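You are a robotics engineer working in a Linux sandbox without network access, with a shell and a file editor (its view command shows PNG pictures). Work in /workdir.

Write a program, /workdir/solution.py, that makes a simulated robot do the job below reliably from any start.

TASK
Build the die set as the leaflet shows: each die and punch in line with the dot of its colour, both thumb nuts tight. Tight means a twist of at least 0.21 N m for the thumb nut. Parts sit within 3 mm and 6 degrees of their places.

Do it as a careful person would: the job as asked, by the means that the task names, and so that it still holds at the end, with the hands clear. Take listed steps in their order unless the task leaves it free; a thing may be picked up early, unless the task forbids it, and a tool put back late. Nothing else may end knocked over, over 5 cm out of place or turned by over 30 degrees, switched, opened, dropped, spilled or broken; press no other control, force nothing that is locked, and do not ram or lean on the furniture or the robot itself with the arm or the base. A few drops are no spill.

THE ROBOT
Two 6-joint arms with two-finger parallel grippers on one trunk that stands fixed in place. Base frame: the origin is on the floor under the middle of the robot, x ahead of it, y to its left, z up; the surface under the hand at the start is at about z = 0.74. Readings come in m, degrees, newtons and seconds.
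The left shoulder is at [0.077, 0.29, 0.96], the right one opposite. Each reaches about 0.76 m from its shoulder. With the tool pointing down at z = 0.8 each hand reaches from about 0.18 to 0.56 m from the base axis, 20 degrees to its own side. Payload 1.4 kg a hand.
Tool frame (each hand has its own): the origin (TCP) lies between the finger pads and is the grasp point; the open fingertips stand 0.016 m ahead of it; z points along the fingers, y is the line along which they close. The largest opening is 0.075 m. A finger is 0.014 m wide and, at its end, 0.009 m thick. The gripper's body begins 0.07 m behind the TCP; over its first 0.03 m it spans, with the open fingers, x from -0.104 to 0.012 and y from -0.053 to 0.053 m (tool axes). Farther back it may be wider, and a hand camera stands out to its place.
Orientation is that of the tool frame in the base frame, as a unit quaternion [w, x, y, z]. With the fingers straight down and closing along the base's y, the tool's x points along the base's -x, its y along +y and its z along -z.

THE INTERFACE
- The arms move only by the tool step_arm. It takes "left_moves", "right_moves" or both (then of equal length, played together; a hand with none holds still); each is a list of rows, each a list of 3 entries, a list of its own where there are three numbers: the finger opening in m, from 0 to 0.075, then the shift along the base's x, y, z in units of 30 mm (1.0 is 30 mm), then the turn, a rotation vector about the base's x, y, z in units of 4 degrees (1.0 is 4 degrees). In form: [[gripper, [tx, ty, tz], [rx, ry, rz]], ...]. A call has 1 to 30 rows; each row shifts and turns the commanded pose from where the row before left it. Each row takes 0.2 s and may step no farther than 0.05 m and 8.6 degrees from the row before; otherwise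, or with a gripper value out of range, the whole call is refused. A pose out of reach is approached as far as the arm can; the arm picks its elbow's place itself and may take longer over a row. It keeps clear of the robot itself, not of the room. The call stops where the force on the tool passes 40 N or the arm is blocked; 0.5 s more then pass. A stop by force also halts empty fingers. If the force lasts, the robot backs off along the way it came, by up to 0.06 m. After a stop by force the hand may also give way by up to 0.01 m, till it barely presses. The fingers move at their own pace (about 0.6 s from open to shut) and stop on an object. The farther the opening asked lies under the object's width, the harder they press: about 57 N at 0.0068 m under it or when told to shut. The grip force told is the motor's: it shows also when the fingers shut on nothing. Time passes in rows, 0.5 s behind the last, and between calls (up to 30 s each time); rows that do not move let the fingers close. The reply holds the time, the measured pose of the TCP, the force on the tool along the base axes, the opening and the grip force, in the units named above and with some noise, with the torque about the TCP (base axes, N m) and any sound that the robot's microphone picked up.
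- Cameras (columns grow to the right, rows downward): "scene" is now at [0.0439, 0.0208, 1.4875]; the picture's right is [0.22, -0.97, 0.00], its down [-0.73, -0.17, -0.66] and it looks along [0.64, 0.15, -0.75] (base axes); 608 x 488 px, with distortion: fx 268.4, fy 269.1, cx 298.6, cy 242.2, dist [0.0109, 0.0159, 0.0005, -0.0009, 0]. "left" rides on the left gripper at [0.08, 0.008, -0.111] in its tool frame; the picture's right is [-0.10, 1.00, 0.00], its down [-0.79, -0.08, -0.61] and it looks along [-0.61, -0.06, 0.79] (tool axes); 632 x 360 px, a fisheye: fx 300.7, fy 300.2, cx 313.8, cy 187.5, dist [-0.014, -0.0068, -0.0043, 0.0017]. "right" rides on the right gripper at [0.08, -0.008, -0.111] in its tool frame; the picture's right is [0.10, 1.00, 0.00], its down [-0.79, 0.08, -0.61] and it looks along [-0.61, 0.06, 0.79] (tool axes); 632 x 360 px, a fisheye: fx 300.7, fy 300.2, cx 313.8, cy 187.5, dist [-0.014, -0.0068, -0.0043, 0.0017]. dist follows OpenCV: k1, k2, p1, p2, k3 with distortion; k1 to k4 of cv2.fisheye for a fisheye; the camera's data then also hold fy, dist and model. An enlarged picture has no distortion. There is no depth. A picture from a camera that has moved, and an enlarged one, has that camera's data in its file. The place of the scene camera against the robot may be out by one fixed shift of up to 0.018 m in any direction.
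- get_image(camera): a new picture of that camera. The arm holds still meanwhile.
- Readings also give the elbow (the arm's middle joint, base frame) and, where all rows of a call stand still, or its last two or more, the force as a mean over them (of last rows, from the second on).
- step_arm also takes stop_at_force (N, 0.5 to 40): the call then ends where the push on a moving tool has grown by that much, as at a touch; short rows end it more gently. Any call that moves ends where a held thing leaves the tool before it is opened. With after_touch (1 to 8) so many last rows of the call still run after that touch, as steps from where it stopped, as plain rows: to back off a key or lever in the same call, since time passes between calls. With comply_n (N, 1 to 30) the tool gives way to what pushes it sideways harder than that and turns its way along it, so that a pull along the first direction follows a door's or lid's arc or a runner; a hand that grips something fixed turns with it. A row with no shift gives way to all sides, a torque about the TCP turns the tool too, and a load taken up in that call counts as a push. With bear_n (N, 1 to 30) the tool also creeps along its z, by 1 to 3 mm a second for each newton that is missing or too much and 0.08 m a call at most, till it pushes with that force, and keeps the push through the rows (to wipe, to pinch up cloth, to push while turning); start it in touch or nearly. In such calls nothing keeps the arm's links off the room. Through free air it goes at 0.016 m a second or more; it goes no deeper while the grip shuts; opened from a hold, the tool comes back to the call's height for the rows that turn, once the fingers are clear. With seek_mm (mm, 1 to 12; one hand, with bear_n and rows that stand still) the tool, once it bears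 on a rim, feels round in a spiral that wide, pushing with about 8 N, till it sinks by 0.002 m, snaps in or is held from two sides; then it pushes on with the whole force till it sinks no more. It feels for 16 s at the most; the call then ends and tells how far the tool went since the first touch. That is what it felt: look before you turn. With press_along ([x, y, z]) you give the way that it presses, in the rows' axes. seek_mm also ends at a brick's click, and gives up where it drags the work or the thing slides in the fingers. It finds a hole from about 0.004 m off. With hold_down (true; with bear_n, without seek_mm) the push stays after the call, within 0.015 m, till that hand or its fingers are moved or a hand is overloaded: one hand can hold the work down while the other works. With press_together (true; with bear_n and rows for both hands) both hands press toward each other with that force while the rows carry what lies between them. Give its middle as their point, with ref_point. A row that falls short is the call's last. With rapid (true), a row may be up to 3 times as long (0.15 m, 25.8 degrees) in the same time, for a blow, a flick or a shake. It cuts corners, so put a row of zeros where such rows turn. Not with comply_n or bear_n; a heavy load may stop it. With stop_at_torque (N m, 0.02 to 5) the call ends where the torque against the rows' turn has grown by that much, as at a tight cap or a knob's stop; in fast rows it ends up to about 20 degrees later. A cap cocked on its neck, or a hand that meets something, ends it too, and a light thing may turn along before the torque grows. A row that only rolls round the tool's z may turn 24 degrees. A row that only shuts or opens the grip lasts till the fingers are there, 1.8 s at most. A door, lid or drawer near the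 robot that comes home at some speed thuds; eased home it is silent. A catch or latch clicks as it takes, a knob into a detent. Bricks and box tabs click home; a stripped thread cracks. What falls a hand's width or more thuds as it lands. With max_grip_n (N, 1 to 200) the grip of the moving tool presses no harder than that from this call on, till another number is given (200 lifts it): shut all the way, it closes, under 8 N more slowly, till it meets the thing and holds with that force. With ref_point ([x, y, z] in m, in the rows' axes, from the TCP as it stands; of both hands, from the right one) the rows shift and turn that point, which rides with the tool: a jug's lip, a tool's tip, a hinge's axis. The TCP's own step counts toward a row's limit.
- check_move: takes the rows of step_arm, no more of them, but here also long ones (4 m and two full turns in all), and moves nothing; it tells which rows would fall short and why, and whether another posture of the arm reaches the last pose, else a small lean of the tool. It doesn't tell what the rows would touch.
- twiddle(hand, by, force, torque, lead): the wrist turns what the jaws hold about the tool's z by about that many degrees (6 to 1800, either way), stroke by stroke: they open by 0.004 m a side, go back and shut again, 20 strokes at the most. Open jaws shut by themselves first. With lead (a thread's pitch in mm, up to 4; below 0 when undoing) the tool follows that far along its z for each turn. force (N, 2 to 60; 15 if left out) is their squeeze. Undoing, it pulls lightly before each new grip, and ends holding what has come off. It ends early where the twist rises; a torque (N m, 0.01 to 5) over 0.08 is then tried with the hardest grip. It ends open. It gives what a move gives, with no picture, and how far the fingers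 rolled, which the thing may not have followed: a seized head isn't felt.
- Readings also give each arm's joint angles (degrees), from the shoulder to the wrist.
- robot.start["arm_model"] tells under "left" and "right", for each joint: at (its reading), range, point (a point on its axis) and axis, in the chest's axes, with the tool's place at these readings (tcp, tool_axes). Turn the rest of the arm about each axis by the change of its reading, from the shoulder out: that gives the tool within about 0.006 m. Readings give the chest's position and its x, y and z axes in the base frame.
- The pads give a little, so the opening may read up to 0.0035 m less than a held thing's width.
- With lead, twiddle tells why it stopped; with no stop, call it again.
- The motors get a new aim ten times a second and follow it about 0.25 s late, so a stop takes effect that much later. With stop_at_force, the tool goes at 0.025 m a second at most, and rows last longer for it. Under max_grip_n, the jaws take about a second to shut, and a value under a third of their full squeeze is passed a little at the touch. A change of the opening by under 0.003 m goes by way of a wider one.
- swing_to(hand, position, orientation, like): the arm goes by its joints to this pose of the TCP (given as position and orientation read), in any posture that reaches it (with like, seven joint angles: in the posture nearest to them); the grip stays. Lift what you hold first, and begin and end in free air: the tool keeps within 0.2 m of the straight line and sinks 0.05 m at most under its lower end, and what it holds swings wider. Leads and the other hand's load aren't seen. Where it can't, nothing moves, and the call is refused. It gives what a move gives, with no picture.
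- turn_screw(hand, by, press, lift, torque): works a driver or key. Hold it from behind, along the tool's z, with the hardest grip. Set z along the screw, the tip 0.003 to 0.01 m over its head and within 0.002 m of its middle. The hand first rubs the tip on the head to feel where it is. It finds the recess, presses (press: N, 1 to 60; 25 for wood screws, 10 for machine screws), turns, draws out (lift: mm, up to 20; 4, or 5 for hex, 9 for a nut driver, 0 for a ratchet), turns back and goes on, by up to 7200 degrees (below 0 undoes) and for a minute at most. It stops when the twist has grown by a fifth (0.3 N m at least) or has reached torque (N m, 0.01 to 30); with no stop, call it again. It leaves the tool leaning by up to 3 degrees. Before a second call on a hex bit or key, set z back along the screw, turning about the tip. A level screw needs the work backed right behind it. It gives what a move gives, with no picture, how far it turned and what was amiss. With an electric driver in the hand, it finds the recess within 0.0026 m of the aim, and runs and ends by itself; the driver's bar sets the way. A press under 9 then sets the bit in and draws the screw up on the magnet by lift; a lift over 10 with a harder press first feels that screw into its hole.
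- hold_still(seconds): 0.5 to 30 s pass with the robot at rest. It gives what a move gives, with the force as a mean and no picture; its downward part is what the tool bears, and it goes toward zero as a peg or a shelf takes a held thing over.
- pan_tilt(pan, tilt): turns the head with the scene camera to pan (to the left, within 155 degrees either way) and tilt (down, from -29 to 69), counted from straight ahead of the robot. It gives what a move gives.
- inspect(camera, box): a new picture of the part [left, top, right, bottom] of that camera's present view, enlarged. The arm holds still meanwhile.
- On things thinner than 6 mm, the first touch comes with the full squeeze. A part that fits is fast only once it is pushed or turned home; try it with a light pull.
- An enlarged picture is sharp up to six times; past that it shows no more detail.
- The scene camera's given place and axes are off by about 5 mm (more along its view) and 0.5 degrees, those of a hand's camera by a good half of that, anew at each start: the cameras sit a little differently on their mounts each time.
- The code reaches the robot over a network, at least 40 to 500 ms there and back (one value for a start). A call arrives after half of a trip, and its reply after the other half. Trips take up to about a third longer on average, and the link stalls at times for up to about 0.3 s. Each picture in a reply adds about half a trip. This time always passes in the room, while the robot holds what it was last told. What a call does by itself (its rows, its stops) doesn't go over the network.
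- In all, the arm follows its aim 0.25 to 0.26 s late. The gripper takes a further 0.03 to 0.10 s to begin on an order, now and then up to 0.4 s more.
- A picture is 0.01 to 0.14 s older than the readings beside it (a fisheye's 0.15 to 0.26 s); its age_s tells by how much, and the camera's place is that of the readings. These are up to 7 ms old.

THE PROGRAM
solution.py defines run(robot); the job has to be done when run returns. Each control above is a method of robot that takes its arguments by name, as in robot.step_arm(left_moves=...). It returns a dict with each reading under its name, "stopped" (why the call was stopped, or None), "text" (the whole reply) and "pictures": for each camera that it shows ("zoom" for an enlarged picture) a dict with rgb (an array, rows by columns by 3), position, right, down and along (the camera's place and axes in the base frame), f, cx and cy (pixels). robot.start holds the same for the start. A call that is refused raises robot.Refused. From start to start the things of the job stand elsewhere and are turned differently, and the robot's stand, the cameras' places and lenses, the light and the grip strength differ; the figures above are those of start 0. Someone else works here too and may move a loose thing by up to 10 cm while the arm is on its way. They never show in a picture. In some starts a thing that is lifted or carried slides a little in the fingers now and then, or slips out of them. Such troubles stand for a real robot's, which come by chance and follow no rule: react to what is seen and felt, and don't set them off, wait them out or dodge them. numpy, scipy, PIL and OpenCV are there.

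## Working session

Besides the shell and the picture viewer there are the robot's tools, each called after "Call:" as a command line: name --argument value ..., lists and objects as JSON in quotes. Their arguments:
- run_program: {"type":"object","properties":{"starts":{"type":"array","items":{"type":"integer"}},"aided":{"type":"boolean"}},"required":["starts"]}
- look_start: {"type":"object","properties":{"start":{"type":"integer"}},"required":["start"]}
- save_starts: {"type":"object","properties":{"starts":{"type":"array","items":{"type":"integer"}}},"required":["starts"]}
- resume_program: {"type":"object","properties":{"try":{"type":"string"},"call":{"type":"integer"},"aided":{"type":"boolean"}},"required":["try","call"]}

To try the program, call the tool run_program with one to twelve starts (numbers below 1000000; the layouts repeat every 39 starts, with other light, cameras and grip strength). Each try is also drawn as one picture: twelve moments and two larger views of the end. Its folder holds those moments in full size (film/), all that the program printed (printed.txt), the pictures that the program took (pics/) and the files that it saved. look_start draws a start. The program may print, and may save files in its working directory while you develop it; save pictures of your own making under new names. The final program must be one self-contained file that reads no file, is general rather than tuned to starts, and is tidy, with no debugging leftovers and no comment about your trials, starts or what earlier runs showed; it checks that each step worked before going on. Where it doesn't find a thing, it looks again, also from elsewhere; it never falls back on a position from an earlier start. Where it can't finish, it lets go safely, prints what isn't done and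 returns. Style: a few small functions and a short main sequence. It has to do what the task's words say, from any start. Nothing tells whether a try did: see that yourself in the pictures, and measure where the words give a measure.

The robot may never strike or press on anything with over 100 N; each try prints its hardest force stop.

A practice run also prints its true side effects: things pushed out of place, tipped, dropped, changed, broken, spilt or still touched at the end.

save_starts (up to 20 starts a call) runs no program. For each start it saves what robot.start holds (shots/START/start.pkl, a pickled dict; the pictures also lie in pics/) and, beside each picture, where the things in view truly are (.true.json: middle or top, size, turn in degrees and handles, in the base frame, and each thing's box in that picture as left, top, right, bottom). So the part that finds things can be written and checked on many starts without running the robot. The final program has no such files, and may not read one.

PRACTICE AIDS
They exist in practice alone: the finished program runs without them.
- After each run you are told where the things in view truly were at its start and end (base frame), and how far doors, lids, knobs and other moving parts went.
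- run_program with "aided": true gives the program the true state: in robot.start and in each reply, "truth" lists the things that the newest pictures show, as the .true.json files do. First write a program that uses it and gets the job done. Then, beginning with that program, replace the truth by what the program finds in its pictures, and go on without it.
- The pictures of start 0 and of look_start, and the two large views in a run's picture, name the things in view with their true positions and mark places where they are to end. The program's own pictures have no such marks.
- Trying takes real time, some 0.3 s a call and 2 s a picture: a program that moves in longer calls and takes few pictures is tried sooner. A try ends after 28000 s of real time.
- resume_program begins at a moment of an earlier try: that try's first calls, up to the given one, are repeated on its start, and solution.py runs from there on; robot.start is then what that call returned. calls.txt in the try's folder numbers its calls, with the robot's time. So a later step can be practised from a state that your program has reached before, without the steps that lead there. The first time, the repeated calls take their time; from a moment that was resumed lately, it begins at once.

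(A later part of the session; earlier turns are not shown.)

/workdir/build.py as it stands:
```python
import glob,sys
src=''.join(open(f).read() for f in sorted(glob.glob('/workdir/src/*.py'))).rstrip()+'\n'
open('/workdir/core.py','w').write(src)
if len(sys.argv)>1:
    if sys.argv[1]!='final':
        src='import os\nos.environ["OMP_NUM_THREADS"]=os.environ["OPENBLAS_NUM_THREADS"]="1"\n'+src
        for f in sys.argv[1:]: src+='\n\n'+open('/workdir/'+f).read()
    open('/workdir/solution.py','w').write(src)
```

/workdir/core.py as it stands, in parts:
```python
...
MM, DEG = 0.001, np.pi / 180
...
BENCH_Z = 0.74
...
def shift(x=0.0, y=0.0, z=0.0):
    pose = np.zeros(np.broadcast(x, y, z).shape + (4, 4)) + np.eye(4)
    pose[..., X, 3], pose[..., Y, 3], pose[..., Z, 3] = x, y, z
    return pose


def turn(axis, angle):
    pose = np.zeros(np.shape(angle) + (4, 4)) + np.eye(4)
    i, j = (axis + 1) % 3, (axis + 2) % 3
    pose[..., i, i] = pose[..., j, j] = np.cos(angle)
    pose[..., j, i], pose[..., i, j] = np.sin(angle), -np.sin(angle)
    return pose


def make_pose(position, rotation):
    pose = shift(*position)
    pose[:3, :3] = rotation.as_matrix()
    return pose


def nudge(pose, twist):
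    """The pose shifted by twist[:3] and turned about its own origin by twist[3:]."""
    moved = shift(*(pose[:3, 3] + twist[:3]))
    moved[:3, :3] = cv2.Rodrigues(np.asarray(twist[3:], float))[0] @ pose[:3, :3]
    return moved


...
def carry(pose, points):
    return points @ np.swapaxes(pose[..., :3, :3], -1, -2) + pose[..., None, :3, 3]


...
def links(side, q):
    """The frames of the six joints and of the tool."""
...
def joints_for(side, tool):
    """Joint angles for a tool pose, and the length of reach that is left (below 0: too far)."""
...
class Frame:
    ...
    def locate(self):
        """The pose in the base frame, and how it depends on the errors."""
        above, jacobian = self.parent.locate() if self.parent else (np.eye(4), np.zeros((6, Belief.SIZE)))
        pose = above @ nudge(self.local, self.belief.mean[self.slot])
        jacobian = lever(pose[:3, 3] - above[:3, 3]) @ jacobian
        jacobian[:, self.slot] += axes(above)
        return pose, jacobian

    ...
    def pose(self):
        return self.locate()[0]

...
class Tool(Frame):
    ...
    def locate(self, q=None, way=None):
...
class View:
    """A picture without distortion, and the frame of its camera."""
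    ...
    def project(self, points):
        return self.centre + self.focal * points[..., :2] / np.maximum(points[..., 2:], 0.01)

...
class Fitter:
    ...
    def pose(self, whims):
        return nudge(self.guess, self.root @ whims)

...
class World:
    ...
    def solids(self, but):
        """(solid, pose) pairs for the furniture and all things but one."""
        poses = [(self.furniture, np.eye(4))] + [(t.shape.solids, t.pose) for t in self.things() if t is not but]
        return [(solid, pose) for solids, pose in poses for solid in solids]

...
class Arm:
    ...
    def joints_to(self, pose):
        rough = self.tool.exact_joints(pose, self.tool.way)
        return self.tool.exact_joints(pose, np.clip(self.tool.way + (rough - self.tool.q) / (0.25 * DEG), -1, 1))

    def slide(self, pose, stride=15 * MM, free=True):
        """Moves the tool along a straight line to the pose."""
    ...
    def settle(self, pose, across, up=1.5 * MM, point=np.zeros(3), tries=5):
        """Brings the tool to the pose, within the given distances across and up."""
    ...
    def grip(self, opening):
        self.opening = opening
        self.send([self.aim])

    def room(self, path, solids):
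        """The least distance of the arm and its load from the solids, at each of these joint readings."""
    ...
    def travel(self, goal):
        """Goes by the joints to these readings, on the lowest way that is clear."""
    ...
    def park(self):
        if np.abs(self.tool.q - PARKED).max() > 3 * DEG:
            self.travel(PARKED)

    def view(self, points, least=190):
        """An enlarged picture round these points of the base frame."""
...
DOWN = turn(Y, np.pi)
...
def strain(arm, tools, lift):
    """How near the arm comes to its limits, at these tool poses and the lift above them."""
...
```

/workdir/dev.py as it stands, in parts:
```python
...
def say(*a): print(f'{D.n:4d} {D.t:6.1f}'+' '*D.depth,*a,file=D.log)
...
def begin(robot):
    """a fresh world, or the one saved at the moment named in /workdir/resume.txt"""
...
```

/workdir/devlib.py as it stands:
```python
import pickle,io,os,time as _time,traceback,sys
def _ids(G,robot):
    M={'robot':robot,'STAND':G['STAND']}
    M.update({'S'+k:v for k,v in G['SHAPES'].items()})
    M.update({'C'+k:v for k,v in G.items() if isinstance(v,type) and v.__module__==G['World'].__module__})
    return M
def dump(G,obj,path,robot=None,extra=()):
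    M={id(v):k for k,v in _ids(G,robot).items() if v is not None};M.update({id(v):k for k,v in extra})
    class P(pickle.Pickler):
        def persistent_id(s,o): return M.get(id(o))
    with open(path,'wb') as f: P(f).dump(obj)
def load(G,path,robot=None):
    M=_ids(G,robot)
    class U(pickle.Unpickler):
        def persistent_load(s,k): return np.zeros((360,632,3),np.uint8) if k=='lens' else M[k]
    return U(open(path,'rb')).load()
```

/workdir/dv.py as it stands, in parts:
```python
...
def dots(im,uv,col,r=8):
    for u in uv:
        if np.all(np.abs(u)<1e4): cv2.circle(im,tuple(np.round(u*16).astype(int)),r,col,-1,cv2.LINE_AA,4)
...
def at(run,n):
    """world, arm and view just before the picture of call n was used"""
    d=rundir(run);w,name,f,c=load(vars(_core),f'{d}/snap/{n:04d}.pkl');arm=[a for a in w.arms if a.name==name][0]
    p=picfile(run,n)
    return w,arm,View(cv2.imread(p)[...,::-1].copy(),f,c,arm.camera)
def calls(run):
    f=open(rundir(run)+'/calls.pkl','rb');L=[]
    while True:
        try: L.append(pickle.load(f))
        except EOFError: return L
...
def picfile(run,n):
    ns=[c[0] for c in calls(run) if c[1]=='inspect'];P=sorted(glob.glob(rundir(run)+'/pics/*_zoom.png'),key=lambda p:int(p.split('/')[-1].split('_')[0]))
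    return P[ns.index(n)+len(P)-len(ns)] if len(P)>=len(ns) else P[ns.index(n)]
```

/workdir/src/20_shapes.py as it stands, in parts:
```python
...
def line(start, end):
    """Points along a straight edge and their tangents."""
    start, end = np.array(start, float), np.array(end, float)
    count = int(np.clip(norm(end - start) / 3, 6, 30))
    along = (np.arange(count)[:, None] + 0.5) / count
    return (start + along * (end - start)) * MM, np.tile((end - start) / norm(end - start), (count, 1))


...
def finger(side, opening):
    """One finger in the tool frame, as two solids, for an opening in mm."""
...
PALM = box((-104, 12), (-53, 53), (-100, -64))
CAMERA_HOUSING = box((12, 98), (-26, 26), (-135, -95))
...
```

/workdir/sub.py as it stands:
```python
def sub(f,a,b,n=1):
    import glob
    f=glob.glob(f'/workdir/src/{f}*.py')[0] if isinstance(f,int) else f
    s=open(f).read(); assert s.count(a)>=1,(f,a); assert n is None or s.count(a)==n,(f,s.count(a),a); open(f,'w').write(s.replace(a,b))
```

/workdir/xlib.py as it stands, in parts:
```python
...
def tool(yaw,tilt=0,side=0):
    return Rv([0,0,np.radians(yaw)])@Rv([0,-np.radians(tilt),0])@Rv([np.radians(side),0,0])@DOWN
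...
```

View /workdir/tmp/a.png

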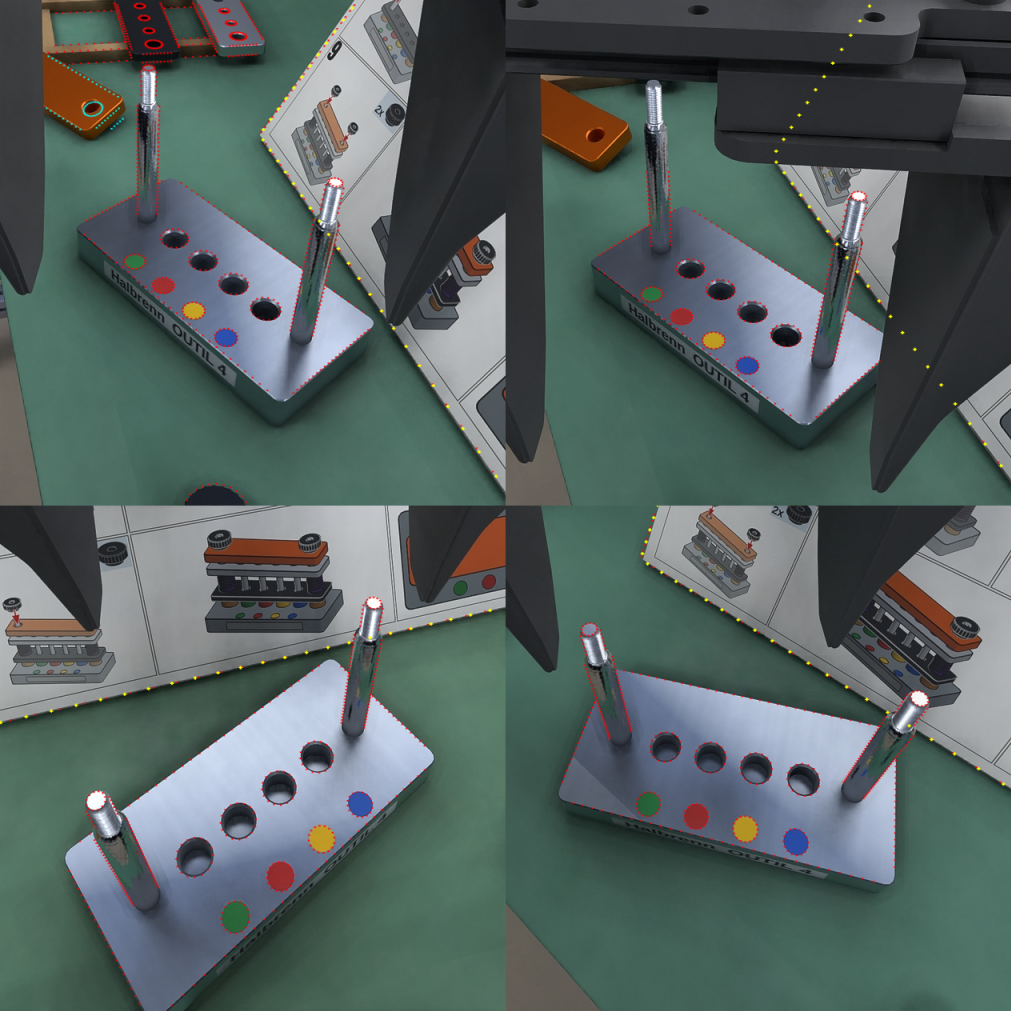

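```bash
cd /workdir && cat > x9.py <<'E'
def support(arm,d):
    o=round(arm.width/MM);P=np.vstack([s.corners for s in [PALM,CAMERA_HOUSING,*finger(1,o),*finger(-1,o)]]);return (P@d).max()
def probe(arm,d,plane_pose,spots,opening,skip):
    """brings tool direction d against the plane z=0 of plane_pose"""
    w=arm.world;arm.grip(opening);d=np.array(d)/norm(d);h=support(arm,d)
    R=make_pose([0,0,0],Rotation.align_vectors([[0,0,-1]],[d])[0])
    C=np.array([plane_pose@shift(x,y,h+0.03)@turn(Z,a*DEG)@R for x,y in spots for a in range(0,360,15)])
    so=[s for s in w.solids(None) if s[0] not in skip]
    c=strain(arm,C,0.03);n=plane_pose[:3,2]
    ok=np.flatnonzero(np.isfinite(c));ok=ok[np.argsort(c[ok])][:150]
    for i in ok:
        q=np.array([arm.joints_to(shift(*(n*-k))@C[i]) for k in (0,.04)])
        if arm.room(q,so).min()>=0.024: break
    else: say('no pose',d);return
    arm.travel(arm.joints_to(C[i]));arm.settle(C[i],1e-3,1e-3,tries=2)
    for k in (12,20,28,36,44):
        arm.slide(shift(*(n*-k*MM))@C[i],4*MM,free=False)
        T=inv(plane_pose)@arm.tool.pose;got=T[2,3];want=h+.03-k*MM
        if got-want>4*MM: break
    dd=-T[2,:3];say('PROBE',dd*100,f'open {opening/MM:.0f} model {support(arm,dd)/MM:.1f} found {got/MM:.1f} over {(got-want)/MM:.1f}')
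    arm.slide(C[i])
@guarded
def run(robot):
    rob,w,st=begin(robot)
    L,R=w.arms
    s=np.arctan2(256,156)
    P=w.leaflet.pose@shift(-.002,0,.003)@turn(Y,-s)
    for h in (.11,.19):
        probe(L,[0,0,1],P,[(h,y) for y in(-.12,-.1,.17)],0.,w.leaflet.shape.solids)
    L.park()
    B=shift(z=BENCH_Z);spots=list(product(np.arange(.44,.58,.03),np.arange(-.3,-.02,.04)))
    for d,o in (([0,0,1],17),([-1,0,.8],17),([-1,0,.55],17),([-.969,-.094,.226],17),([-.969,-.094,.226],75),([1,0,.6],17),([1,0,.3],17),([0,1,.45],17),([0,-1,.45],17),([0,1,.25],17),([0,1,.45],75)):
        probe(R,d,B,spots,o*MM,[w.furniture[1]])
E
python3 build.py dev.py x9.py; echo "016_start3 27" > resume.txt
```

```text
(no output)
```

Call:
resume_program --try "016_start3" --call 27 --aided true

```text
start 3: the program ran to its end; ended at 86 s after 21 calls; force stops 0; side effects: none; picture: runs/017_start3/film.png
truly, at the start (base frame, m): die set base middle [0.319, 0.273, 0.804], turned -65.0 degrees; green die middle [0.279, -0.067, 0.752], turned 142.0 degrees; green punch middle [0.39, -0.103, 0.777], turned -100.0 degrees; red die middle [0.353, -0.056, 0.798], turned -100.0 degrees; red punch middle [0.376, -0.182, 0.777], turned -100.0 degrees; yellow die middle [0.333, -0.174, 0.798], turned -100.0 degrees; yellow punch middle [0.396, -0.064, 0.777], turned -100.0 degrees; blue die middle [0.262, -0.213, 0.752], turned -152.0 degrees; blue punch middle [0.383, -0.142, 0.777], turned -100.0 degrees; black stripper plate middle [0.367, 0.618, 0.756], turned -96.0 degrees; silver punch plate middle [0.442, 0.611, 0.757], turned -96.0 degrees; orange top plate middle [0.258, 0.529, 0.752], turned 119.0 degrees; bronze spacer middle [0.275, -0.015, 0.748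], turned 86.0 degrees; purple spring middle [0.284, 0.057, 0.756], turned -159.0 degrees; bronze spacer middle [0.258, -0.112, 0.748], turned 165.0 degrees; purple spring middle [0.344, 0.082, 0.756], turned 30.0 degrees
truly, at the end (base frame, m): die set base middle [0.319, 0.273, 0.804], turned -65.0 degrees; green die middle [0.279, -0.067, 0.752], turned 142.0 degrees; green punch middle [0.39, -0.103, 0.777], turned -100.0 degrees; red die middle [0.353, -0.056, 0.798], turned -100.0 degrees; red punch middle [0.376, -0.182, 0.777], turned -100.0 degrees; yellow die middle [0.333, -0.174, 0.798], turned -100.0 degrees; yellow punch middle [0.396, -0.064, 0.777], turned -100.0 degrees; blue die middle [0.262, -0.213, 0.752], turned -152.0 degrees; blue punch middle [0.383, -0.142, 0.777], turned -100.0 degrees; black stripper plate middle [0.367, 0.618, 0.756], turned -96.0 degrees; silver punch plate middle [0.442, 0.611, 0.757], turned -96.0 degrees; orange top plate middle [0.258, 0.529, 0.752], turned 119.0 degrees; bronze spacer middle [0.275, -0.015, 0.748], turned 86.0 degrees; purple spring middle [0.284, 0.057, 0.756], turned -159.0 degrees; bronze spacer middle [0.258, -0.112, 0.748], turned 165.0 degrees; purple spring middle [0.344, 0.082, 0.756], turned 30.0 degrees
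EXC 48 Trouble('the right arm stopped in row 19 (right hand): the arm was blocked; the commanded pose is now the measured one')
cpu 2
```

```bash
cd /workdir && cut -c1-260 runs/017_start3/dev.log | grep -v "^  *[Ff~^rsT]" | head -40
```

```text
  28   50.6 grip 0.0 -> 0.1 40.1
  29   53.3 travel left [ 44.5  17.8 132.2 -22.2 126.8   0.8] miss [ 0.5  0.6 -0.5  0.1  0.5  0.8]
  30   54.2 slide 2.4 miss [ 0.9 -2.1  0.8 -0.2 -0.4  0.4] F [-3.5, 2.8, 1.3]
  31   55.2 slide 2.4 miss [-0.1 -1.  -0.2  0.1 -0.1  0. ] F [-2.2, 3.3, 0.8]
  32   56.8 slide 12.1 miss [ 0.5 -0.2  0.4  0.2  0.1 -0.2] F [-2.6, 1.5, 2.0]
  33   58.2 slide 8.2 miss [ 0.6 -0.2  1.7  0.3  0.  -0.2] F [-4.1, 1.8, 1.0]
  34   59.7 slide 7.8 miss [-1.   1.  -2.4  0.5  0.6 -0.2] F [-3.3, 1.8, 1.5]
  35   61.0 slide 8.9 miss [ 0.6  2.4 -6.4  0.3  1.1  0. ] F [-9.3, 5.1, 7.0]
  36   62.4 slide 13.2 miss [ -0.7   5.1 -12.    0.4   2.   -0. ] F [-9.1, 1.9, 7.1]
  36   62.4 PROBE [ 3.2 -1.4 99.9] open 0 model 16.8 found 8.3 over 5.8
  37   64.0 slide 40.0 miss [-0.7  1.4  1.5  0.2  0.4  0.2] F [3.0, -2.0, -2.7]
  38   64.8 grip 0.0 -> 0.1 40.2
  39   66.2 travel left [ 39.3  13.3 118.4  -6.4 123.   -3.3] miss [ 0.   0.1 -0.2  0.2  0.1 -0. ]
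  40   68.2 slide 12.0 miss [-0.4  0.  -0.1 -0.2  0.  -0.1] F [-2.9, 2.2, 0.3]
  41   69.6 slide 7.7 miss [ 0.4 -0.6  0.1 -0.2  0.  -0.1] F [-4.3, 3.1, 1.0]
  42   71.0 slide 8.3 miss [ 0.7 -0.8  1.4 -0.2 -0.1  0. ] F [-3.2, 1.7, 0.3]
  43   72.4 slide 8.1 miss [ 2.3 -1.3  1.  -0.2 -0.2  0. ] F [-7.9, 2.6, 1.2]
  44   73.8 slide 9.8 miss [ 8.  -0.9 -3.4 -0.5 -0.4  0.1] F [-13.8, 5.4, 4.9]
  44   73.8 PROBE [ -0.7   0.  100. ] open 0 model 16.6 found 11.1 over 8.6
  45   75.5 slide 35.5 miss [-1.2  1.9 -0.2 -0.1  0.2 -0. ] F [4.6, -3.1, 0.2]
  46   80.5 travel left [-85. -10. 110.  80.  90.   0.] miss [-0.2 -0.1  0.8  0.4 -0.2 -0.2]
  47   81.7 grip 17.0 -> 17.6 0.1
  48   86.3  !! step_arm stopped in row 19 (right hand): the arm was blocked; the commanded pose is now the measured one ['the right forearm leant on something, up to 16 N', 'stops so far: 1', 'stopped in row 19 (right hand): the arm was blocked; the commanded
  48   86.3 Traceback (most recent call last):
    try: f(robot)
    probe(R,d,B,spots,o*MM,[w.furniture[1]])
    arm.travel(arm.joints_to(C[i]));arm.settle(C[i],1e-3,1e-3,tries=2)
    try: r=f(*a,**k)
<run_path>.Trouble: the right arm stopped in row 19 (right hand): the arm was blocked; the commanded pose is now the measured one
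```

```bash
cd /workdir && python3 - <<'E'
import sys;sys.path.insert(0,'/workdir')
from dv import *
c=calls('017')[-1];print(c[3]['text']);print(len(c[2]['right_moves']))
E
ls runs/017_start3/film
```

```text
t: 86.3
left_position: [0.076, 0.4858, 0.9984]
left_orientation: [0.006, -0.676, 0.737, 0.008]
left_force: [0.3, -0.5, -0.4]
left_wrist_torque: [0.0, 0.01, 0.0]
left_width: 0.0001
left_gripper_force: 40.3
left_joint angles: [-84.9, -9.9, 0.0, 109.3, 79.6, 90.2, 0.2]
left_elbow: [0.0557, 0.2731, 1.2176]
right_position: [0.4322, -0.3209, 0.7915]
right_orientation: [-0.006, -0.344, 0.939, 0.026]
right_force: [-1.0, -0.2, -0.4]
right_wrist_torque: [-0.03, -0.01, 0.07]
right_width: 0.0176
right_gripper_force: 0.0
right_joint angles: [0.0, 41.3, 0.0, 92.5, 47.8, 87.4, -40.3]
right_elbow: [0.2544, -0.2997, 1.1599]
right joints allow a turn about the tool's z of: [160.0, -70.0]
the right forearm leant on something, up to 16 N
chest position: [0.0002, 0.0001, 0.9599]
chest axes: [[1.0, 0.0001, 0.0], [-0.0001, 1.0, 0.0], [0.0, 0.0, 1.0]]
head pan, tilt: [12.0, 55.0]
stops so far: 1
stopped in row 19 (right hand): the arm was blocked; the commanded pose is now the measured one
19
00_0s.png
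01_8s.png
02_21s.png
03_34s.png
04_41s.png
05_49s.png
06_55s.png
07_61s.png
08_66s.png
09_81s.png
10_86s.png
11_86s.png
```

View /workdir/runs/017_start3/film/11_86s.png

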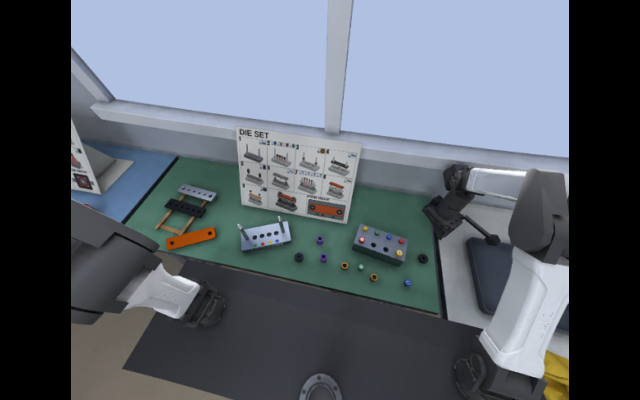

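```bash
cd /workdir && python3 - <<'E'
import cv2,numpy as np,glob
ims=[cv2.resize(cv2.imread(f'shots/{s}/pics/'+sorted(p.split('/')[-1] for p in glob.glob(f'shots/{s}/pics/*scene*.png'))[0])[:420],(304,210),interpolation=cv2.INTER_AREA) for s in range(20)]
cv2.imwrite('tmp/a.png',np.vstack([np.hstack(ims[i:i+4]) for i in range(0,20,4)]))
E
```

```text
(no output)
```

View /workdir/tmp/a.png

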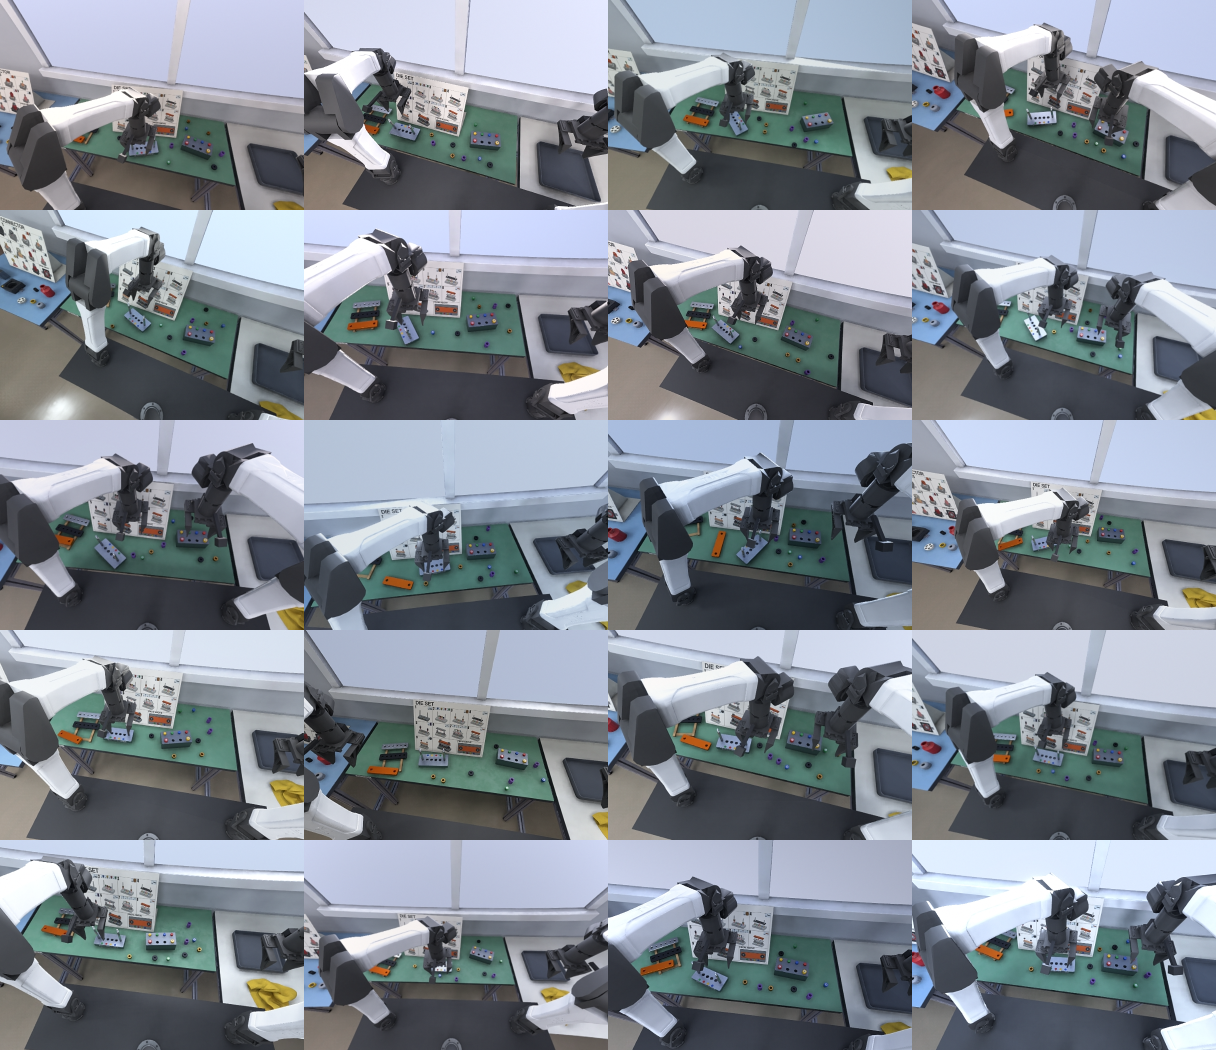

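```bash
cd /workdir && python3 - <<'E'
import sys;sys.path.insert(0,'/workdir')
from dv import *
w,arm,v=at('016',27)
f=picfile('016',6);import json;J=json.load(open(f[:-4]+'.json'));im=cv2.imread(f)
v=View(im[...,::-1].copy(),J['f'],(J['cx'],J['cy']),w.head)
print(w.bench,w.bench_half)
s=2;im=cv2.resize(im,None,fx=s,fy=s,interpolation=cv2.INTER_CUBIC)
def dr(P,c): dots(im,(v.project(carry(inv(w.head.pose)@w.bench,P))+.5)*s-.5,c,20)
b=w.bench_half[0]*1000
for z in (0,100,200,300): dr(line((b,-900,z),(b,900,z))[0],(0,0,255))
for y in(-560,560): dr(line((-b,y,0),(b,y,0))[0],(0,255,255))
dr(carry(inv(w.bench),np.array([links(-1,np.array([0, 41.3, 92.5, 47.8, 87.4, -40.3])*DEG+w.belief.mean[w.arms[1].tool.offset])[k][:3,3] for k in range(7)])),(255,0,0))
print(carry(inv(w.bench),np.array([links(-1,np.array([0, 41.3, 92.5, 47.8, 87.4, -40.3])*DEG+w.belief.mean[w.arms[1].tool.offset])[k][:3,3] for k in range(7)])))
cv2.imwrite('tmp/a.png',im[:760])
E
```

```text
[[ 1.    0.    0.    0.43]
 [-0.    1.    0.    0.24]
 [ 0.    0.    1.    0.74]
 [ 0.    0.    0.    1.  ]] [0.223 0.572]
[[-0.37  -0.54   0.22 ]
 [-0.35  -0.539  0.22 ]
 [-0.176 -0.535  0.419]
 [ 0.041 -0.529  0.291]
 [ 0.04  -0.529  0.217]
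 [ 0.04  -0.529  0.217]
 [ 0.006 -0.557  0.051]]
```

View /workdir/tmp/a.png

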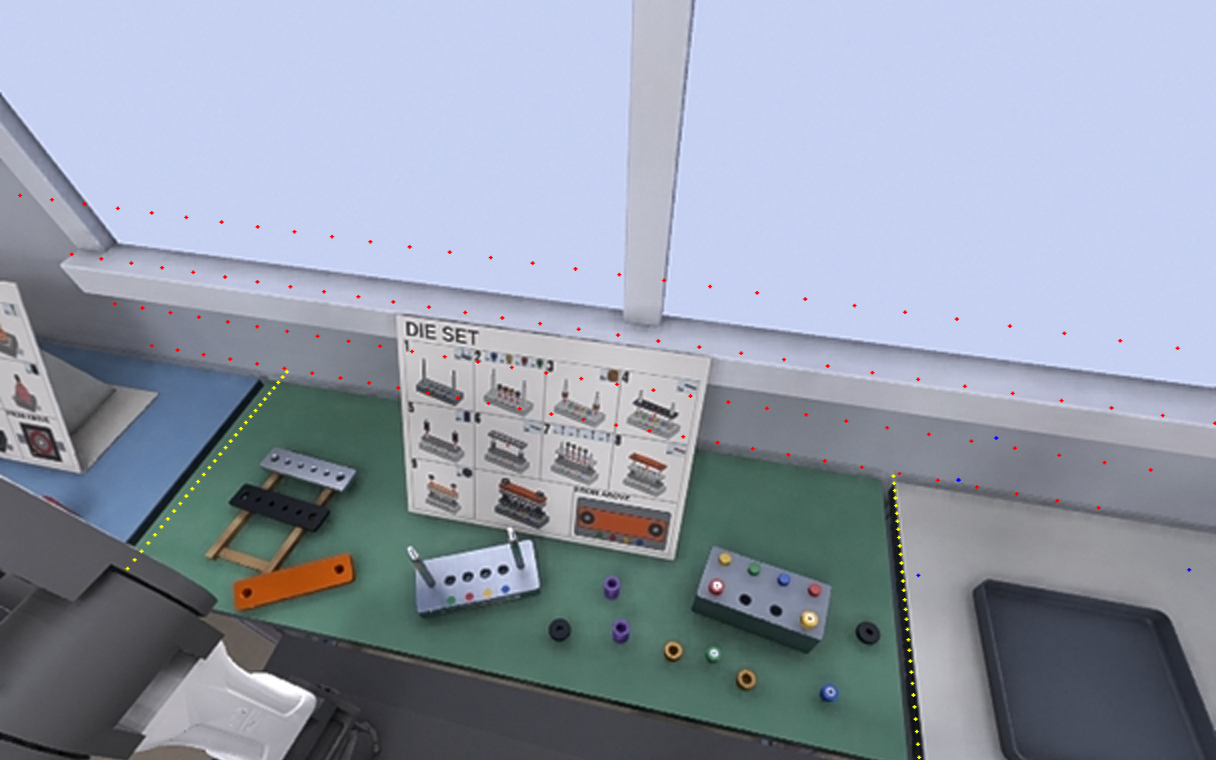

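```bash
cd /workdir && python3 - <<'E'
import sys;sys.path.insert(0,'/workdir')
from dv import *
C=calls('017');c=C[-1];r=C[-2][3]
w_,x,y,z=r['right_orientation'];T=make_pose(r['right_position'],Rotation.from_quat([x,y,z,w_]))
for g,s,t in c[2]['right_moves']:
    T=nudge(T,np.r_[np.array(s)*.03,np.array(t)*4*DEG]);q=joints_for(-1,T)[0];print(T[:3,3],q/DEG,carry(T,np.array([[.08,0,-.111]]))[0])
E
python3 - <<'E'
import cv2,numpy as np
a=[cv2.imread(f'/workdir/runs/017_start3/film/{n}.png')[100:400,340:570] for n in('09_81s','10_86s')]
cv2.imwrite('/workdir/tmp/a.png',cv2.resize(np.hstack(a),None,fx=2.5,fy=2.5,interpolation=cv2.INTER_CUBIC))
E
```

```text
[ 0.093 -0.493  0.989] [-80.459  -6.818 109.032  78.     89.23   -2.213] [ 0.075 -0.415  1.1  ]
[ 0.112 -0.503  0.982] [-75.557  -3.784 107.907  76.137  89.104  -4.511] [ 0.084 -0.429  1.093]
[ 0.132 -0.512  0.974] [-70.652  -0.767 106.812  74.266  88.986  -6.798] [ 0.095 -0.441  1.085]
[ 0.154 -0.518  0.965] [-65.775   2.258 105.68   72.425  88.856  -9.121] [ 0.108 -0.452  1.077]
[ 0.177 -0.521  0.956] [-60.867   5.272 104.554  70.584  88.738 -11.415] [ 0.124 -0.462  1.067]
[ 0.202 -0.522  0.946] [-55.97    8.271 103.468  68.722  88.616 -13.719] [ 0.141 -0.47   1.057]
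[ 0.227 -0.519  0.935] [-51.077  11.294 102.332  66.884  88.492 -16.019] [ 0.16  -0.476  1.047]
[ 0.253 -0.514  0.924] [-46.174  14.301 101.198  65.055  88.371 -18.317] [ 0.181 -0.48   1.035]
[ 0.279 -0.506  0.912] [-41.258  17.312 100.094  63.199  88.253 -20.603] [ 0.202 -0.481  1.023]
[ 0.304 -0.494  0.9  ] [-36.374  20.321  98.959  61.375  88.131 -22.912] [ 0.225 -0.479  1.011]
[ 0.328 -0.479  0.887] [-31.461  23.308  97.874  59.514  88.014 -25.203] [ 0.248 -0.475  0.997]
[ 0.351 -0.462  0.873] [-26.571  26.318  96.737  57.695  87.89  -27.515] [ 0.271 -0.467  0.983]
[ 0.373 -0.441  0.859] [-21.667  29.316  95.625  55.854  87.77  -29.805] [ 0.294 -0.457  0.969]
[ 0.393 -0.417  0.844] [-16.754  32.307  94.514  54.022  87.651 -32.095] [ 0.316 -0.443  0.954]
[ 0.41  -0.392  0.828] [-11.853  35.303  93.421  52.171  87.54  -34.399] [ 0.337 -0.427  0.938]
[ 0.424 -0.363  0.813] [ -6.943  38.294  92.314  50.331  87.425 -36.683] [ 0.356 -0.408  0.922]
[ 0.436 -0.333  0.796] [ -2.033  41.272  91.218  48.496  87.309 -38.978] [ 0.374 -0.387  0.906]
[ 0.444 -0.302  0.78 ] [  2.869  44.26   90.129  46.647  87.19  -41.28 ] [ 0.389 -0.363  0.889]
[ 0.444 -0.302  0.78 ] [  2.869  44.26   90.129  46.647  87.19  -41.28 ] [ 0.389 -0.363  0.889]
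```

View /workdir/tmp/a.png

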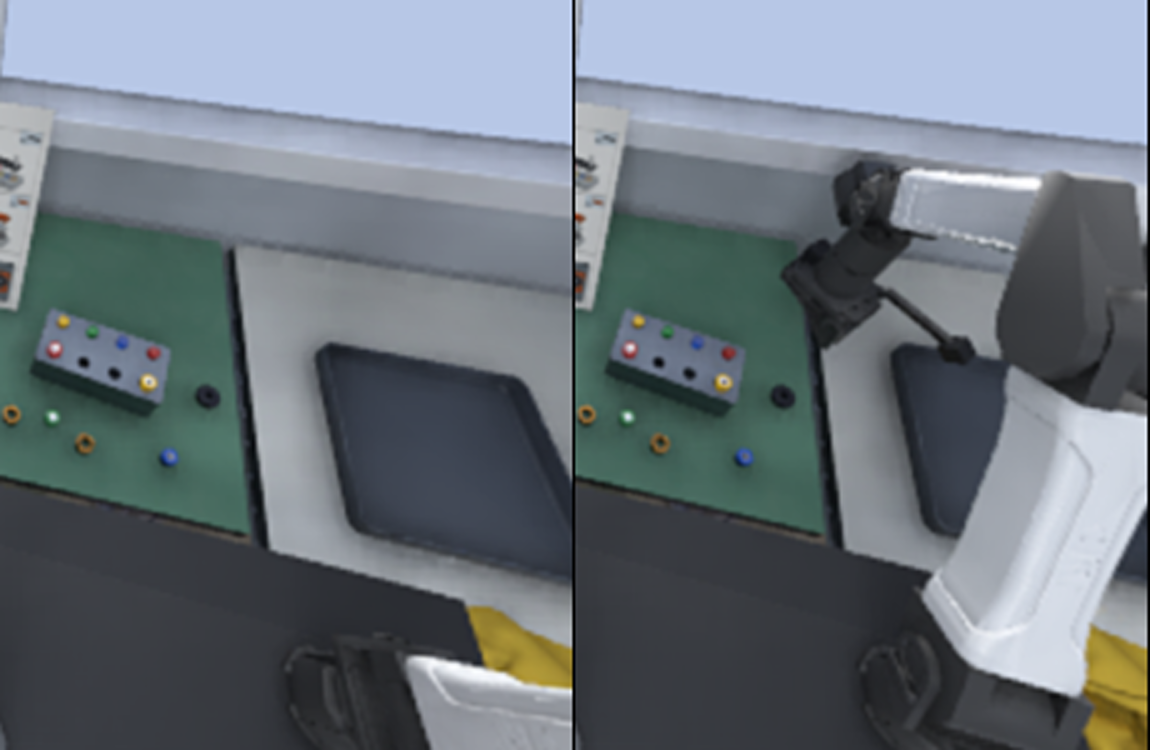

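```bash
cd /workdir && python3 - <<'E'
from sub import sub
sub('x9.py','''    for h in (.11,.19):
        probe(L,[0,0,1],P,[(h,y) for y in(-.12,-.1,.17)],0.,w.leaflet.shape.solids)
    L.park()
''','''    L.park()
    T=links(-1,np.array([2.869,44.26,90.129,46.647,87.19,-41.28])*DEG)[-1]
    for dy,dx in ((0,0),(.06,.05)):
      try:
        R.travel(joints_for(-1,shift(dx-.06,dy,.1)@T)[0]);T0=R.tool.pose
        R.slide(shift(.06)@T0,8*MM);R.slide(shift(.06,0,-.1)@T0,8*MM)
      except Trouble as e: say(e,R.tool.q/DEG,links(-1,R.tool.q)[3][:3,3]/MM);R.slide(shift(-.03,0,.03)@R.tool.pose)
''')
sub('x9.py','''        probe(R,d,B,spots,o*MM,[w.furniture[1]])''','''        try: probe(R,d,B,spots,o*MM,[w.furniture[1]])
        except Trouble as e: say(e,R.tool.q/DEG,links(-1,R.tool.q)[3][:3,3]/MM);R.slide(shift(-.03,0,.03)@R.tool.pose)''')
E
python3 build.py dev.py x9.py
```

```text
(no output)
```

Call:
resume_program --try "016_start3" --call 27 --aided true

```text
start 3: the program ran to its end; ended at 167 s after 65 calls; force stops 3, the hardest at 48 N; side effects: none; picture: runs/018_start3/film.png
truly, at the start (base frame, m): die set base middle [0.319, 0.273, 0.804], turned -65.0 degrees; green die middle [0.279, -0.067, 0.752], turned 142.0 degrees; green punch middle [0.39, -0.103, 0.777], turned -100.0 degrees; red die middle [0.353, -0.056, 0.798], turned -100.0 degrees; red punch middle [0.376, -0.182, 0.777], turned -100.0 degrees; yellow die middle [0.333, -0.174, 0.798], turned -100.0 degrees; yellow punch middle [0.396, -0.064, 0.777], turned -100.0 degrees; blue die middle [0.262, -0.213, 0.752], turned -152.0 degrees; blue punch middle [0.383, -0.142, 0.777], turned -100.0 degrees; black stripper plate middle [0.367, 0.618, 0.756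], turned -96.0 degrees; silver punch plate middle [0.442, 0.611, 0.757], turned -96.0 degrees; orange top plate middle [0.258, 0.529, 0.752], turned 119.0 degrees; bronze spacer middle [0.275, -0.015, 0.748], turned 86.0 degrees; purple spring middle [0.284, 0.057, 0.756], turned -159.0 degrees; bronze spacer middle [0.258, -0.112, 0.748], turned 165.0 degrees; purple spring middle [0.344, 0.082, 0.756], turned 30.0 degrees
truly, at the end (base frame, m): die set base middle [0.319, 0.273, 0.804], turned -65.0 degrees; green die middle [0.279, -0.067, 0.752], turned 142.0 degrees; green punch middle [0.39, -0.103, 0.777], turned -100.0 degrees; red die middle [0.353, -0.056, 0.798], turned -100.0 degrees; red punch middle [0.376, -0.182, 0.777], turned -100.0 degrees; yellow die middle [0.333, -0.174, 0.798], turned -100.0 degrees; yellow punch middle [0.396, -0.064, 0.777], turned -100.0 degrees; blue die middle [0.262, -0.213, 0.752], turned -152.0 degrees; blue punch middle [0.383, -0.142, 0.777], turned -100.0 degrees; black stripper plate middle [0.367, 0.618, 0.756], turned -96.0 degrees; silver punch plate middle [0.442, 0.611, 0.757], turned -96.0 degrees; orange top plate middle [0.258, 0.529, 0.752], turned 119.0 degrees; bronze spacer middle [0.275, -0.015, 0.748], turned 86.0 degrees; purple spring middle [0.284, 0.057, 0.756], turned -159.0 degrees; bronze spacer middle [0.258, -0.112, 0.748], turned 165.0 degrees; purple spring middle [0.344, 0.082, 0.756], turned 30.0 degrees
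cpu 6
```

```bash
cd /workdir && cut -c1-200 runs/018_start3/dev.log | grep -v "slide" | head -60
```

```text
  28   54.0 travel left [-85. -10. 110.  80.  90.   0.] miss [ 0.1 -0.4  0.1  0.2 -0.   0.1]
  29   58.5 travel right [  3.3  23.   99.9  58.2  87.2 -40.8] miss [ 0.3  0.2 -0.4  0.1  0.4  0.3]
  31   64.7  !! step_arm stopped in row 15 (right hand): the arm was blocked (forearm on something outside); the commanded pose is now the measured one ['the right forearm leant on something, up to 40
  31   64.7 the right arm stopped in row 15 (right hand): the arm was blocked (forearm on something outside); the commanded pose is now the measured one [  2.2  35.2  89.4  50.   86.9 -41.8] [ 467.7 -
  33   67.5 travel right [ 11.2  35.2  81.2  64.2  87.1 -32.9] miss [ 0.1 -0.1 -0.5  0.3 -0.1  0.2]
  35   73.9  !! step_arm stopped in row 16 (right hand): the arm was blocked (forearm on something outside); the commanded pose is now the measured one ['the right forearm leant on something, up to 20
  35   73.9 the right arm stopped in row 16 (right hand): the arm was blocked (forearm on something outside); the commanded pose is now the measured one [  9.8  46.4  63.8  71.3  87.  -34.7] [ 515.1 -
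  37   76.7 grip 17.0 -> 17.4 0.0
  38   78.0  !! step_arm stopped in row 4 (right hand): the arm was blocked (forearm on something outside); the commanded pose is now the measured one ['the right forearm leant on something, up to 12 
  38   78.0 the right arm stopped in row 4 (right hand): the arm was blocked (forearm on something outside); the commanded pose is now the measured one [  8.7  38.9  78.5  63.5  87.5 -36.1] [ 485.8 -2
  40   80.4 grip 17.0 -> 17.4 0.0
  41   85.5 travel right [-25.7  48.6 102.   41.5  37.9  75.8] miss [ 0.3 -0.3  0.3 -0.6 -0.1  0.6]
  44   89.9 PROBE [-78.7   0.6  61.7] open 17 model 42.7 found 60.3 over 9.1
  46   91.9 grip 17.0 -> 17.4 0.1
  47   93.1 travel right [-21.2  47.3 107.2  34.8  27.5  80.3] miss [ 0.   0.3 -0.  -0.1 -0.2 -0.1]
  53  100.7 PROBE [-87.8   0.1  48. ] open 17 model 60.6 found 62.0 over 7.7
  55  102.9 grip 17.0 -> 17.4 0.1
  56  104.5 travel right [-28.4  49.4 108.7  32.5  11.7  74.5] miss [ 0.1 -0.2  0.1 -0.5 -0.2  0.7]
  60  109.7 PROBE [-96.8 -11.4  22.2] open 17 model 92.6 found 109.5 over 8.1
  62  112.5 grip 75.0 -> 75.2 0.1
  63  113.7 travel right [-28.3  49.  108.5  33.   12.1  74.5] miss [ 0.1  0.1 -0.1  0.2 -0.  -0.5]
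  65  117.1 PROBE [-97.  -11.4  21.4] open 75 model 94.5 found 110.2 over 7.8
  67  119.6 grip 17.0 -> 17.4 0.0
  68  125.4  !! step_arm stopped in row 25 (right hand): the force on the tool passed its limit at 48 N (the readings are from after the stop); the commanded pose is now the measured one ['hardest pre
  68  125.4 the right arm stopped in row 25 (right hand): the force on the tool passed its limit at 48 N (the readings are from after the stop); the commanded pose is now the measured one [  5.3  26.1
  70  127.8 grip 17.0 -> 17.3 0.1
  71  129.5  !! step_arm stopped in row 6 (right hand): the force on the tool passed its limit at 45 N (the readings are from after the stop); the commanded pose is now the measured one ['hardest pres
  71  129.5 the right arm stopped in row 6 (right hand): the force on the tool passed its limit at 45 N (the readings are from after the stop); the commanded pose is now the measured one [ 11.9  28.3 
  73  131.8 grip 17.0 -> 17.5 0.1
  73  131.8 no pose [0.  0.9 0.4]
  74  134.2 grip 17.0 -> 17.5 0.0
  75  136.3  !! step_arm stopped in row 7 (right hand): the force on the tool passed its limit at 45 N (the readings are from after the stop); the commanded pose is now the measured one ['hardest pres
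  75  136.3 the right arm stopped in row 7 (right hand): the force on the tool passed its limit at 45 N (the readings are from after the stop); the commanded pose is now the measured one [  3.7  28.5 
  77  138.7 grip 17.0 -> 16.7 0.1
  78  144.5 travel right [  -8.9   54.3  130.2  -76.2   52.  -100.8] miss [ 0.2 -0.1  0.4 -0.7  0.5  0.4]
  83  151.7 PROBE [-0.7 97.2 23.4] open 17 model 37.3 found 35.1 over 5.2
  85  155.2 grip 75.0 -> 75.1 0.1
  86  159.2 travel right [ 16.5  52.   99.2 -15.8 142.5 -51. ] miss [-0.   0.4 -0.3 -0.6  0.3  0.2]
  91  165.7 PROBE [-0.2 91.5 40.4] open 75 model 46.5 found 47.9 over 7.5
```

```bash
cd /workdir && python3 - <<'E'
import sys;sys.path.insert(0,'/workdir')
from dv import *
w,arm,v=at('016',27);R=w.arms[1]
for r in('017','018'):
  for c in calls(r):
    if c[3].get('stopped'):
        q=np.delete(c[3]['right_joint angles'],2)*DEG;fr=links(-1,q+w.belief.mean[R.tool.offset]);T=R.tool.locate(q,np.zeros(6))[0]
        print(c[0],c[3]['stopped'][:100],[l for l in c[3]['text'].split('\n') if 'leant' in l or 'hardest' in l]);print('  q',q/DEG,'elbow',fr[2][:3,3],'J4',fr[3][:3,3],'J5',fr[4][:3,3],'tcp',T[:3,3],'z',T[:3,2],'cam',carry(T,np.array([[.08,0,-.111]]))[0],c[3]['right_force'])
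E
```

```text
48 stopped in row 19 (right hand): the arm was blocked; the commanded pose is now the measured one ['the right forearm leant on something, up to 16 N']
  q [  0.   41.3  92.5  47.8  87.4 -40.3] elbow [ 0.254 -0.295  1.159] J4 [ 0.471 -0.29   1.031] J5 [ 0.47  -0.29   0.957] tcp [ 0.432 -0.315  0.793] z [-0.011  0.013 -1.   ] cam [ 0.374 -0.37   0.904] [-1.0, -0.2, -0.4]
31 stopped in row 15 (right hand): the arm was blocked (forearm on something outside); the commanded po ['the right forearm leant on something, up to 40 N', 'hardest press of base, trunk or arm so far: 40 N']
  q [  2.2  35.2  89.4  50.1  86.9 -41.8] elbow [ 0.231 -0.289  1.176] J4 [ 0.466 -0.274  1.085] J5 [ 0.474 -0.274  1.012] tcp [ 0.458 -0.299  0.844] z [ 0.107  0.028 -0.994] cam [ 0.39  -0.359  0.947] [-2.8, -0.3, 2.2]
35 stopped in row 16 (right hand): the arm was blocked (forearm on something outside); the commanded po ['the right forearm leant on something, up to 20 N', 'hardest press of base, trunk or arm so far: 40 N']
  q [  9.8  46.4  63.8  71.3  87.  -34.7] elbow [ 0.267 -0.259  1.143] J4 [ 0.512 -0.21   1.113] J5 [ 0.511 -0.21   1.039] tcp [ 0.475 -0.238  0.874] z [-0.014  0.015 -1.   ] cam [ 0.421 -0.297  0.985] [1.3, 0.8, 2.9]
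38 stopped in row 4 (right hand): the arm was blocked (forearm on something outside); the commanded pos ['the right forearm leant on something, up to 12 N', 'hardest press of base, trunk or arm so far: 40 N']
  q [  8.7  38.9  78.5  63.4  87.5 -36.1] elbow [ 0.242 -0.267  1.166] J4 [ 0.483 -0.224  1.105] J5 [ 0.483 -0.224  1.031] tcp [ 0.45  -0.253  0.867] z [ 0.001  0.009 -1.   ] cam [ 0.394 -0.312  0.977] [-2.6, -0.1, -0.4]
68 stopped in row 25 (right hand): the force on the tool passed its limit at 48 N (the readings are fro ['hardest press of base, trunk or arm so far: 40 N', 'stops so far: 4, the hardest at 48 N']
  q [  5.3  26.1 122.3 -29.2  85.1  -2.9] elbow [ 0.194 -0.284  1.197] J4 [ 0.372 -0.263  1.019] J5 [ 0.436 -0.256  0.984] tcp [ 0.556 -0.233  0.869] z [ 0.865  0.156 -0.477] cam [ 0.423 -0.259  0.851] [-6.2, -0.5, 2.0]
71 stopped in row 6 (right hand): the force on the tool passed its limit at 45 N (the readings are from ['hardest press of base, trunk or arm so far: 40 N', 'stops so far: 5, the hardest at 48 N']
  q [ 11.8  28.3 121.1 -35.1  73.4  -5.3] elbow [ 0.201 -0.267  1.193] J4 [ 0.371 -0.227  1.011] J5 [ 0.437 -0.211  0.982] tcp [ 0.552 -0.143  0.879] z [ 0.804  0.45  -0.389] cam [ 0.435 -0.207  0.849] [-4.9, -1.2, 2.0]
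75 stopped in row 7 (right hand): the force on the tool passed its limit at 45 N (the readings are from ['hardest press of base, trunk or arm so far: 40 N', 'stops so far: 6, the hardest at 48 N']
  q [  3.7  28.5 120.1 -31.1  52.3  22.4] elbow [ 0.205 -0.287  1.192] J4 [ 0.382 -0.271  1.014] J5 [ 0.448 -0.265  0.98 ] tcp [ 0.527 -0.145  0.89 ] z [ 0.668  0.649 -0.366] cam [ 0.401 -0.197  0.873] [-5.8, -0.5, 0.7]
```

View /workdir/runs/018_start3/film.png

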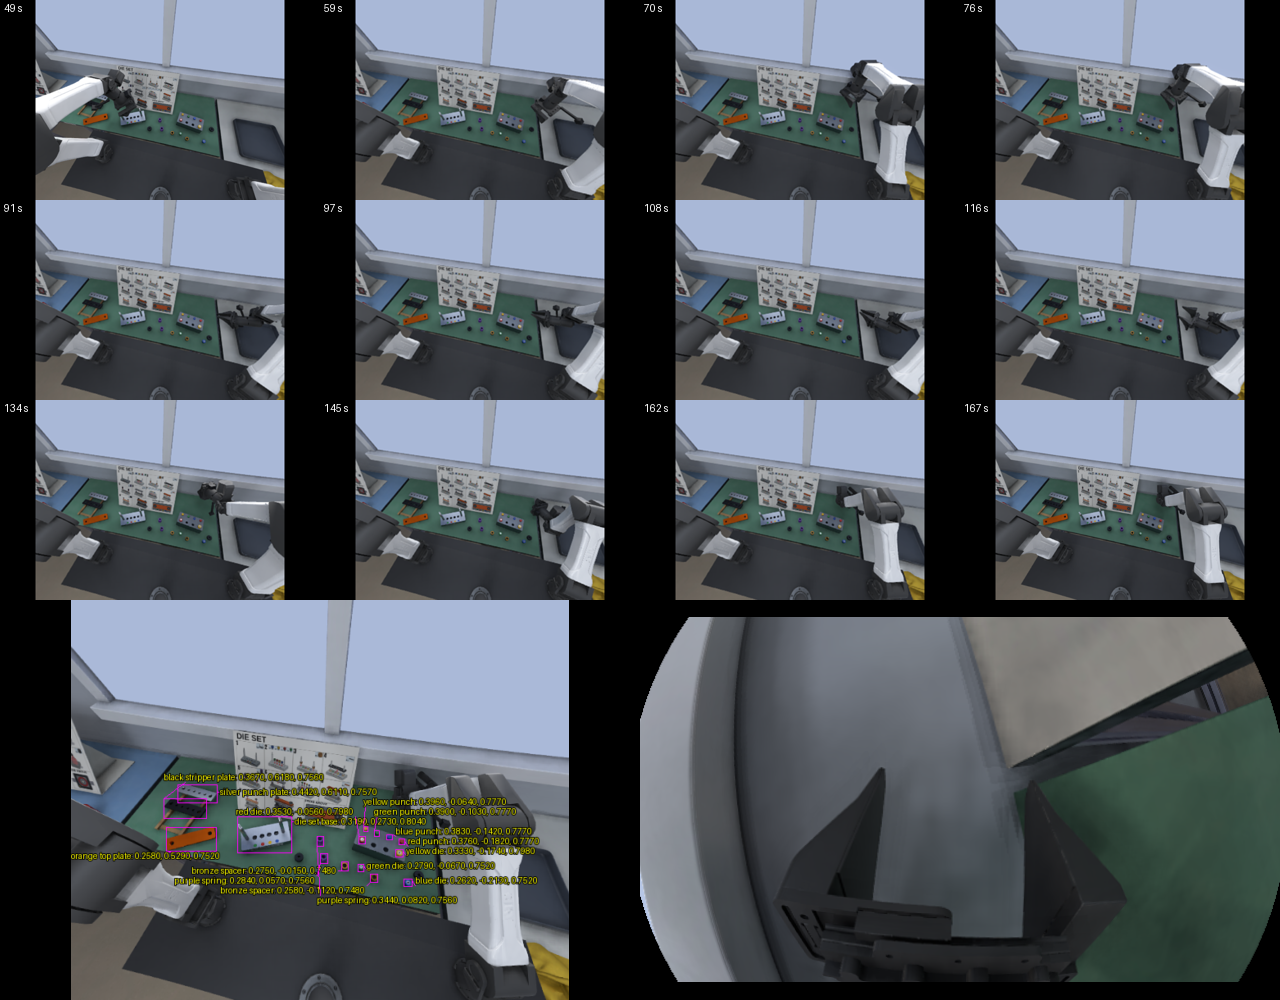

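```bash
cd /workdir && cat > x10.py <<'E'
@guarded
def run(robot):
    rob,w,st=begin(robot)
    L,R=w.arms
    L.park()
    for p,tilt,az in (((.40,-.25,.92),60,0),((.40,-.25,1.15),30,0),((.42,-.25,.93),62,55)):
        R.travel(R.joints_to(shift(*p)@turn(Z,az*DEG)@turn(Y,-tilt*DEG)@DOWN))
        R.view(carry(R.camera.pose,np.array([[-1,-1,1.],[1,1,1]])))
E
python3 build.py dev.py x10.py
```

```text
(no output)
```

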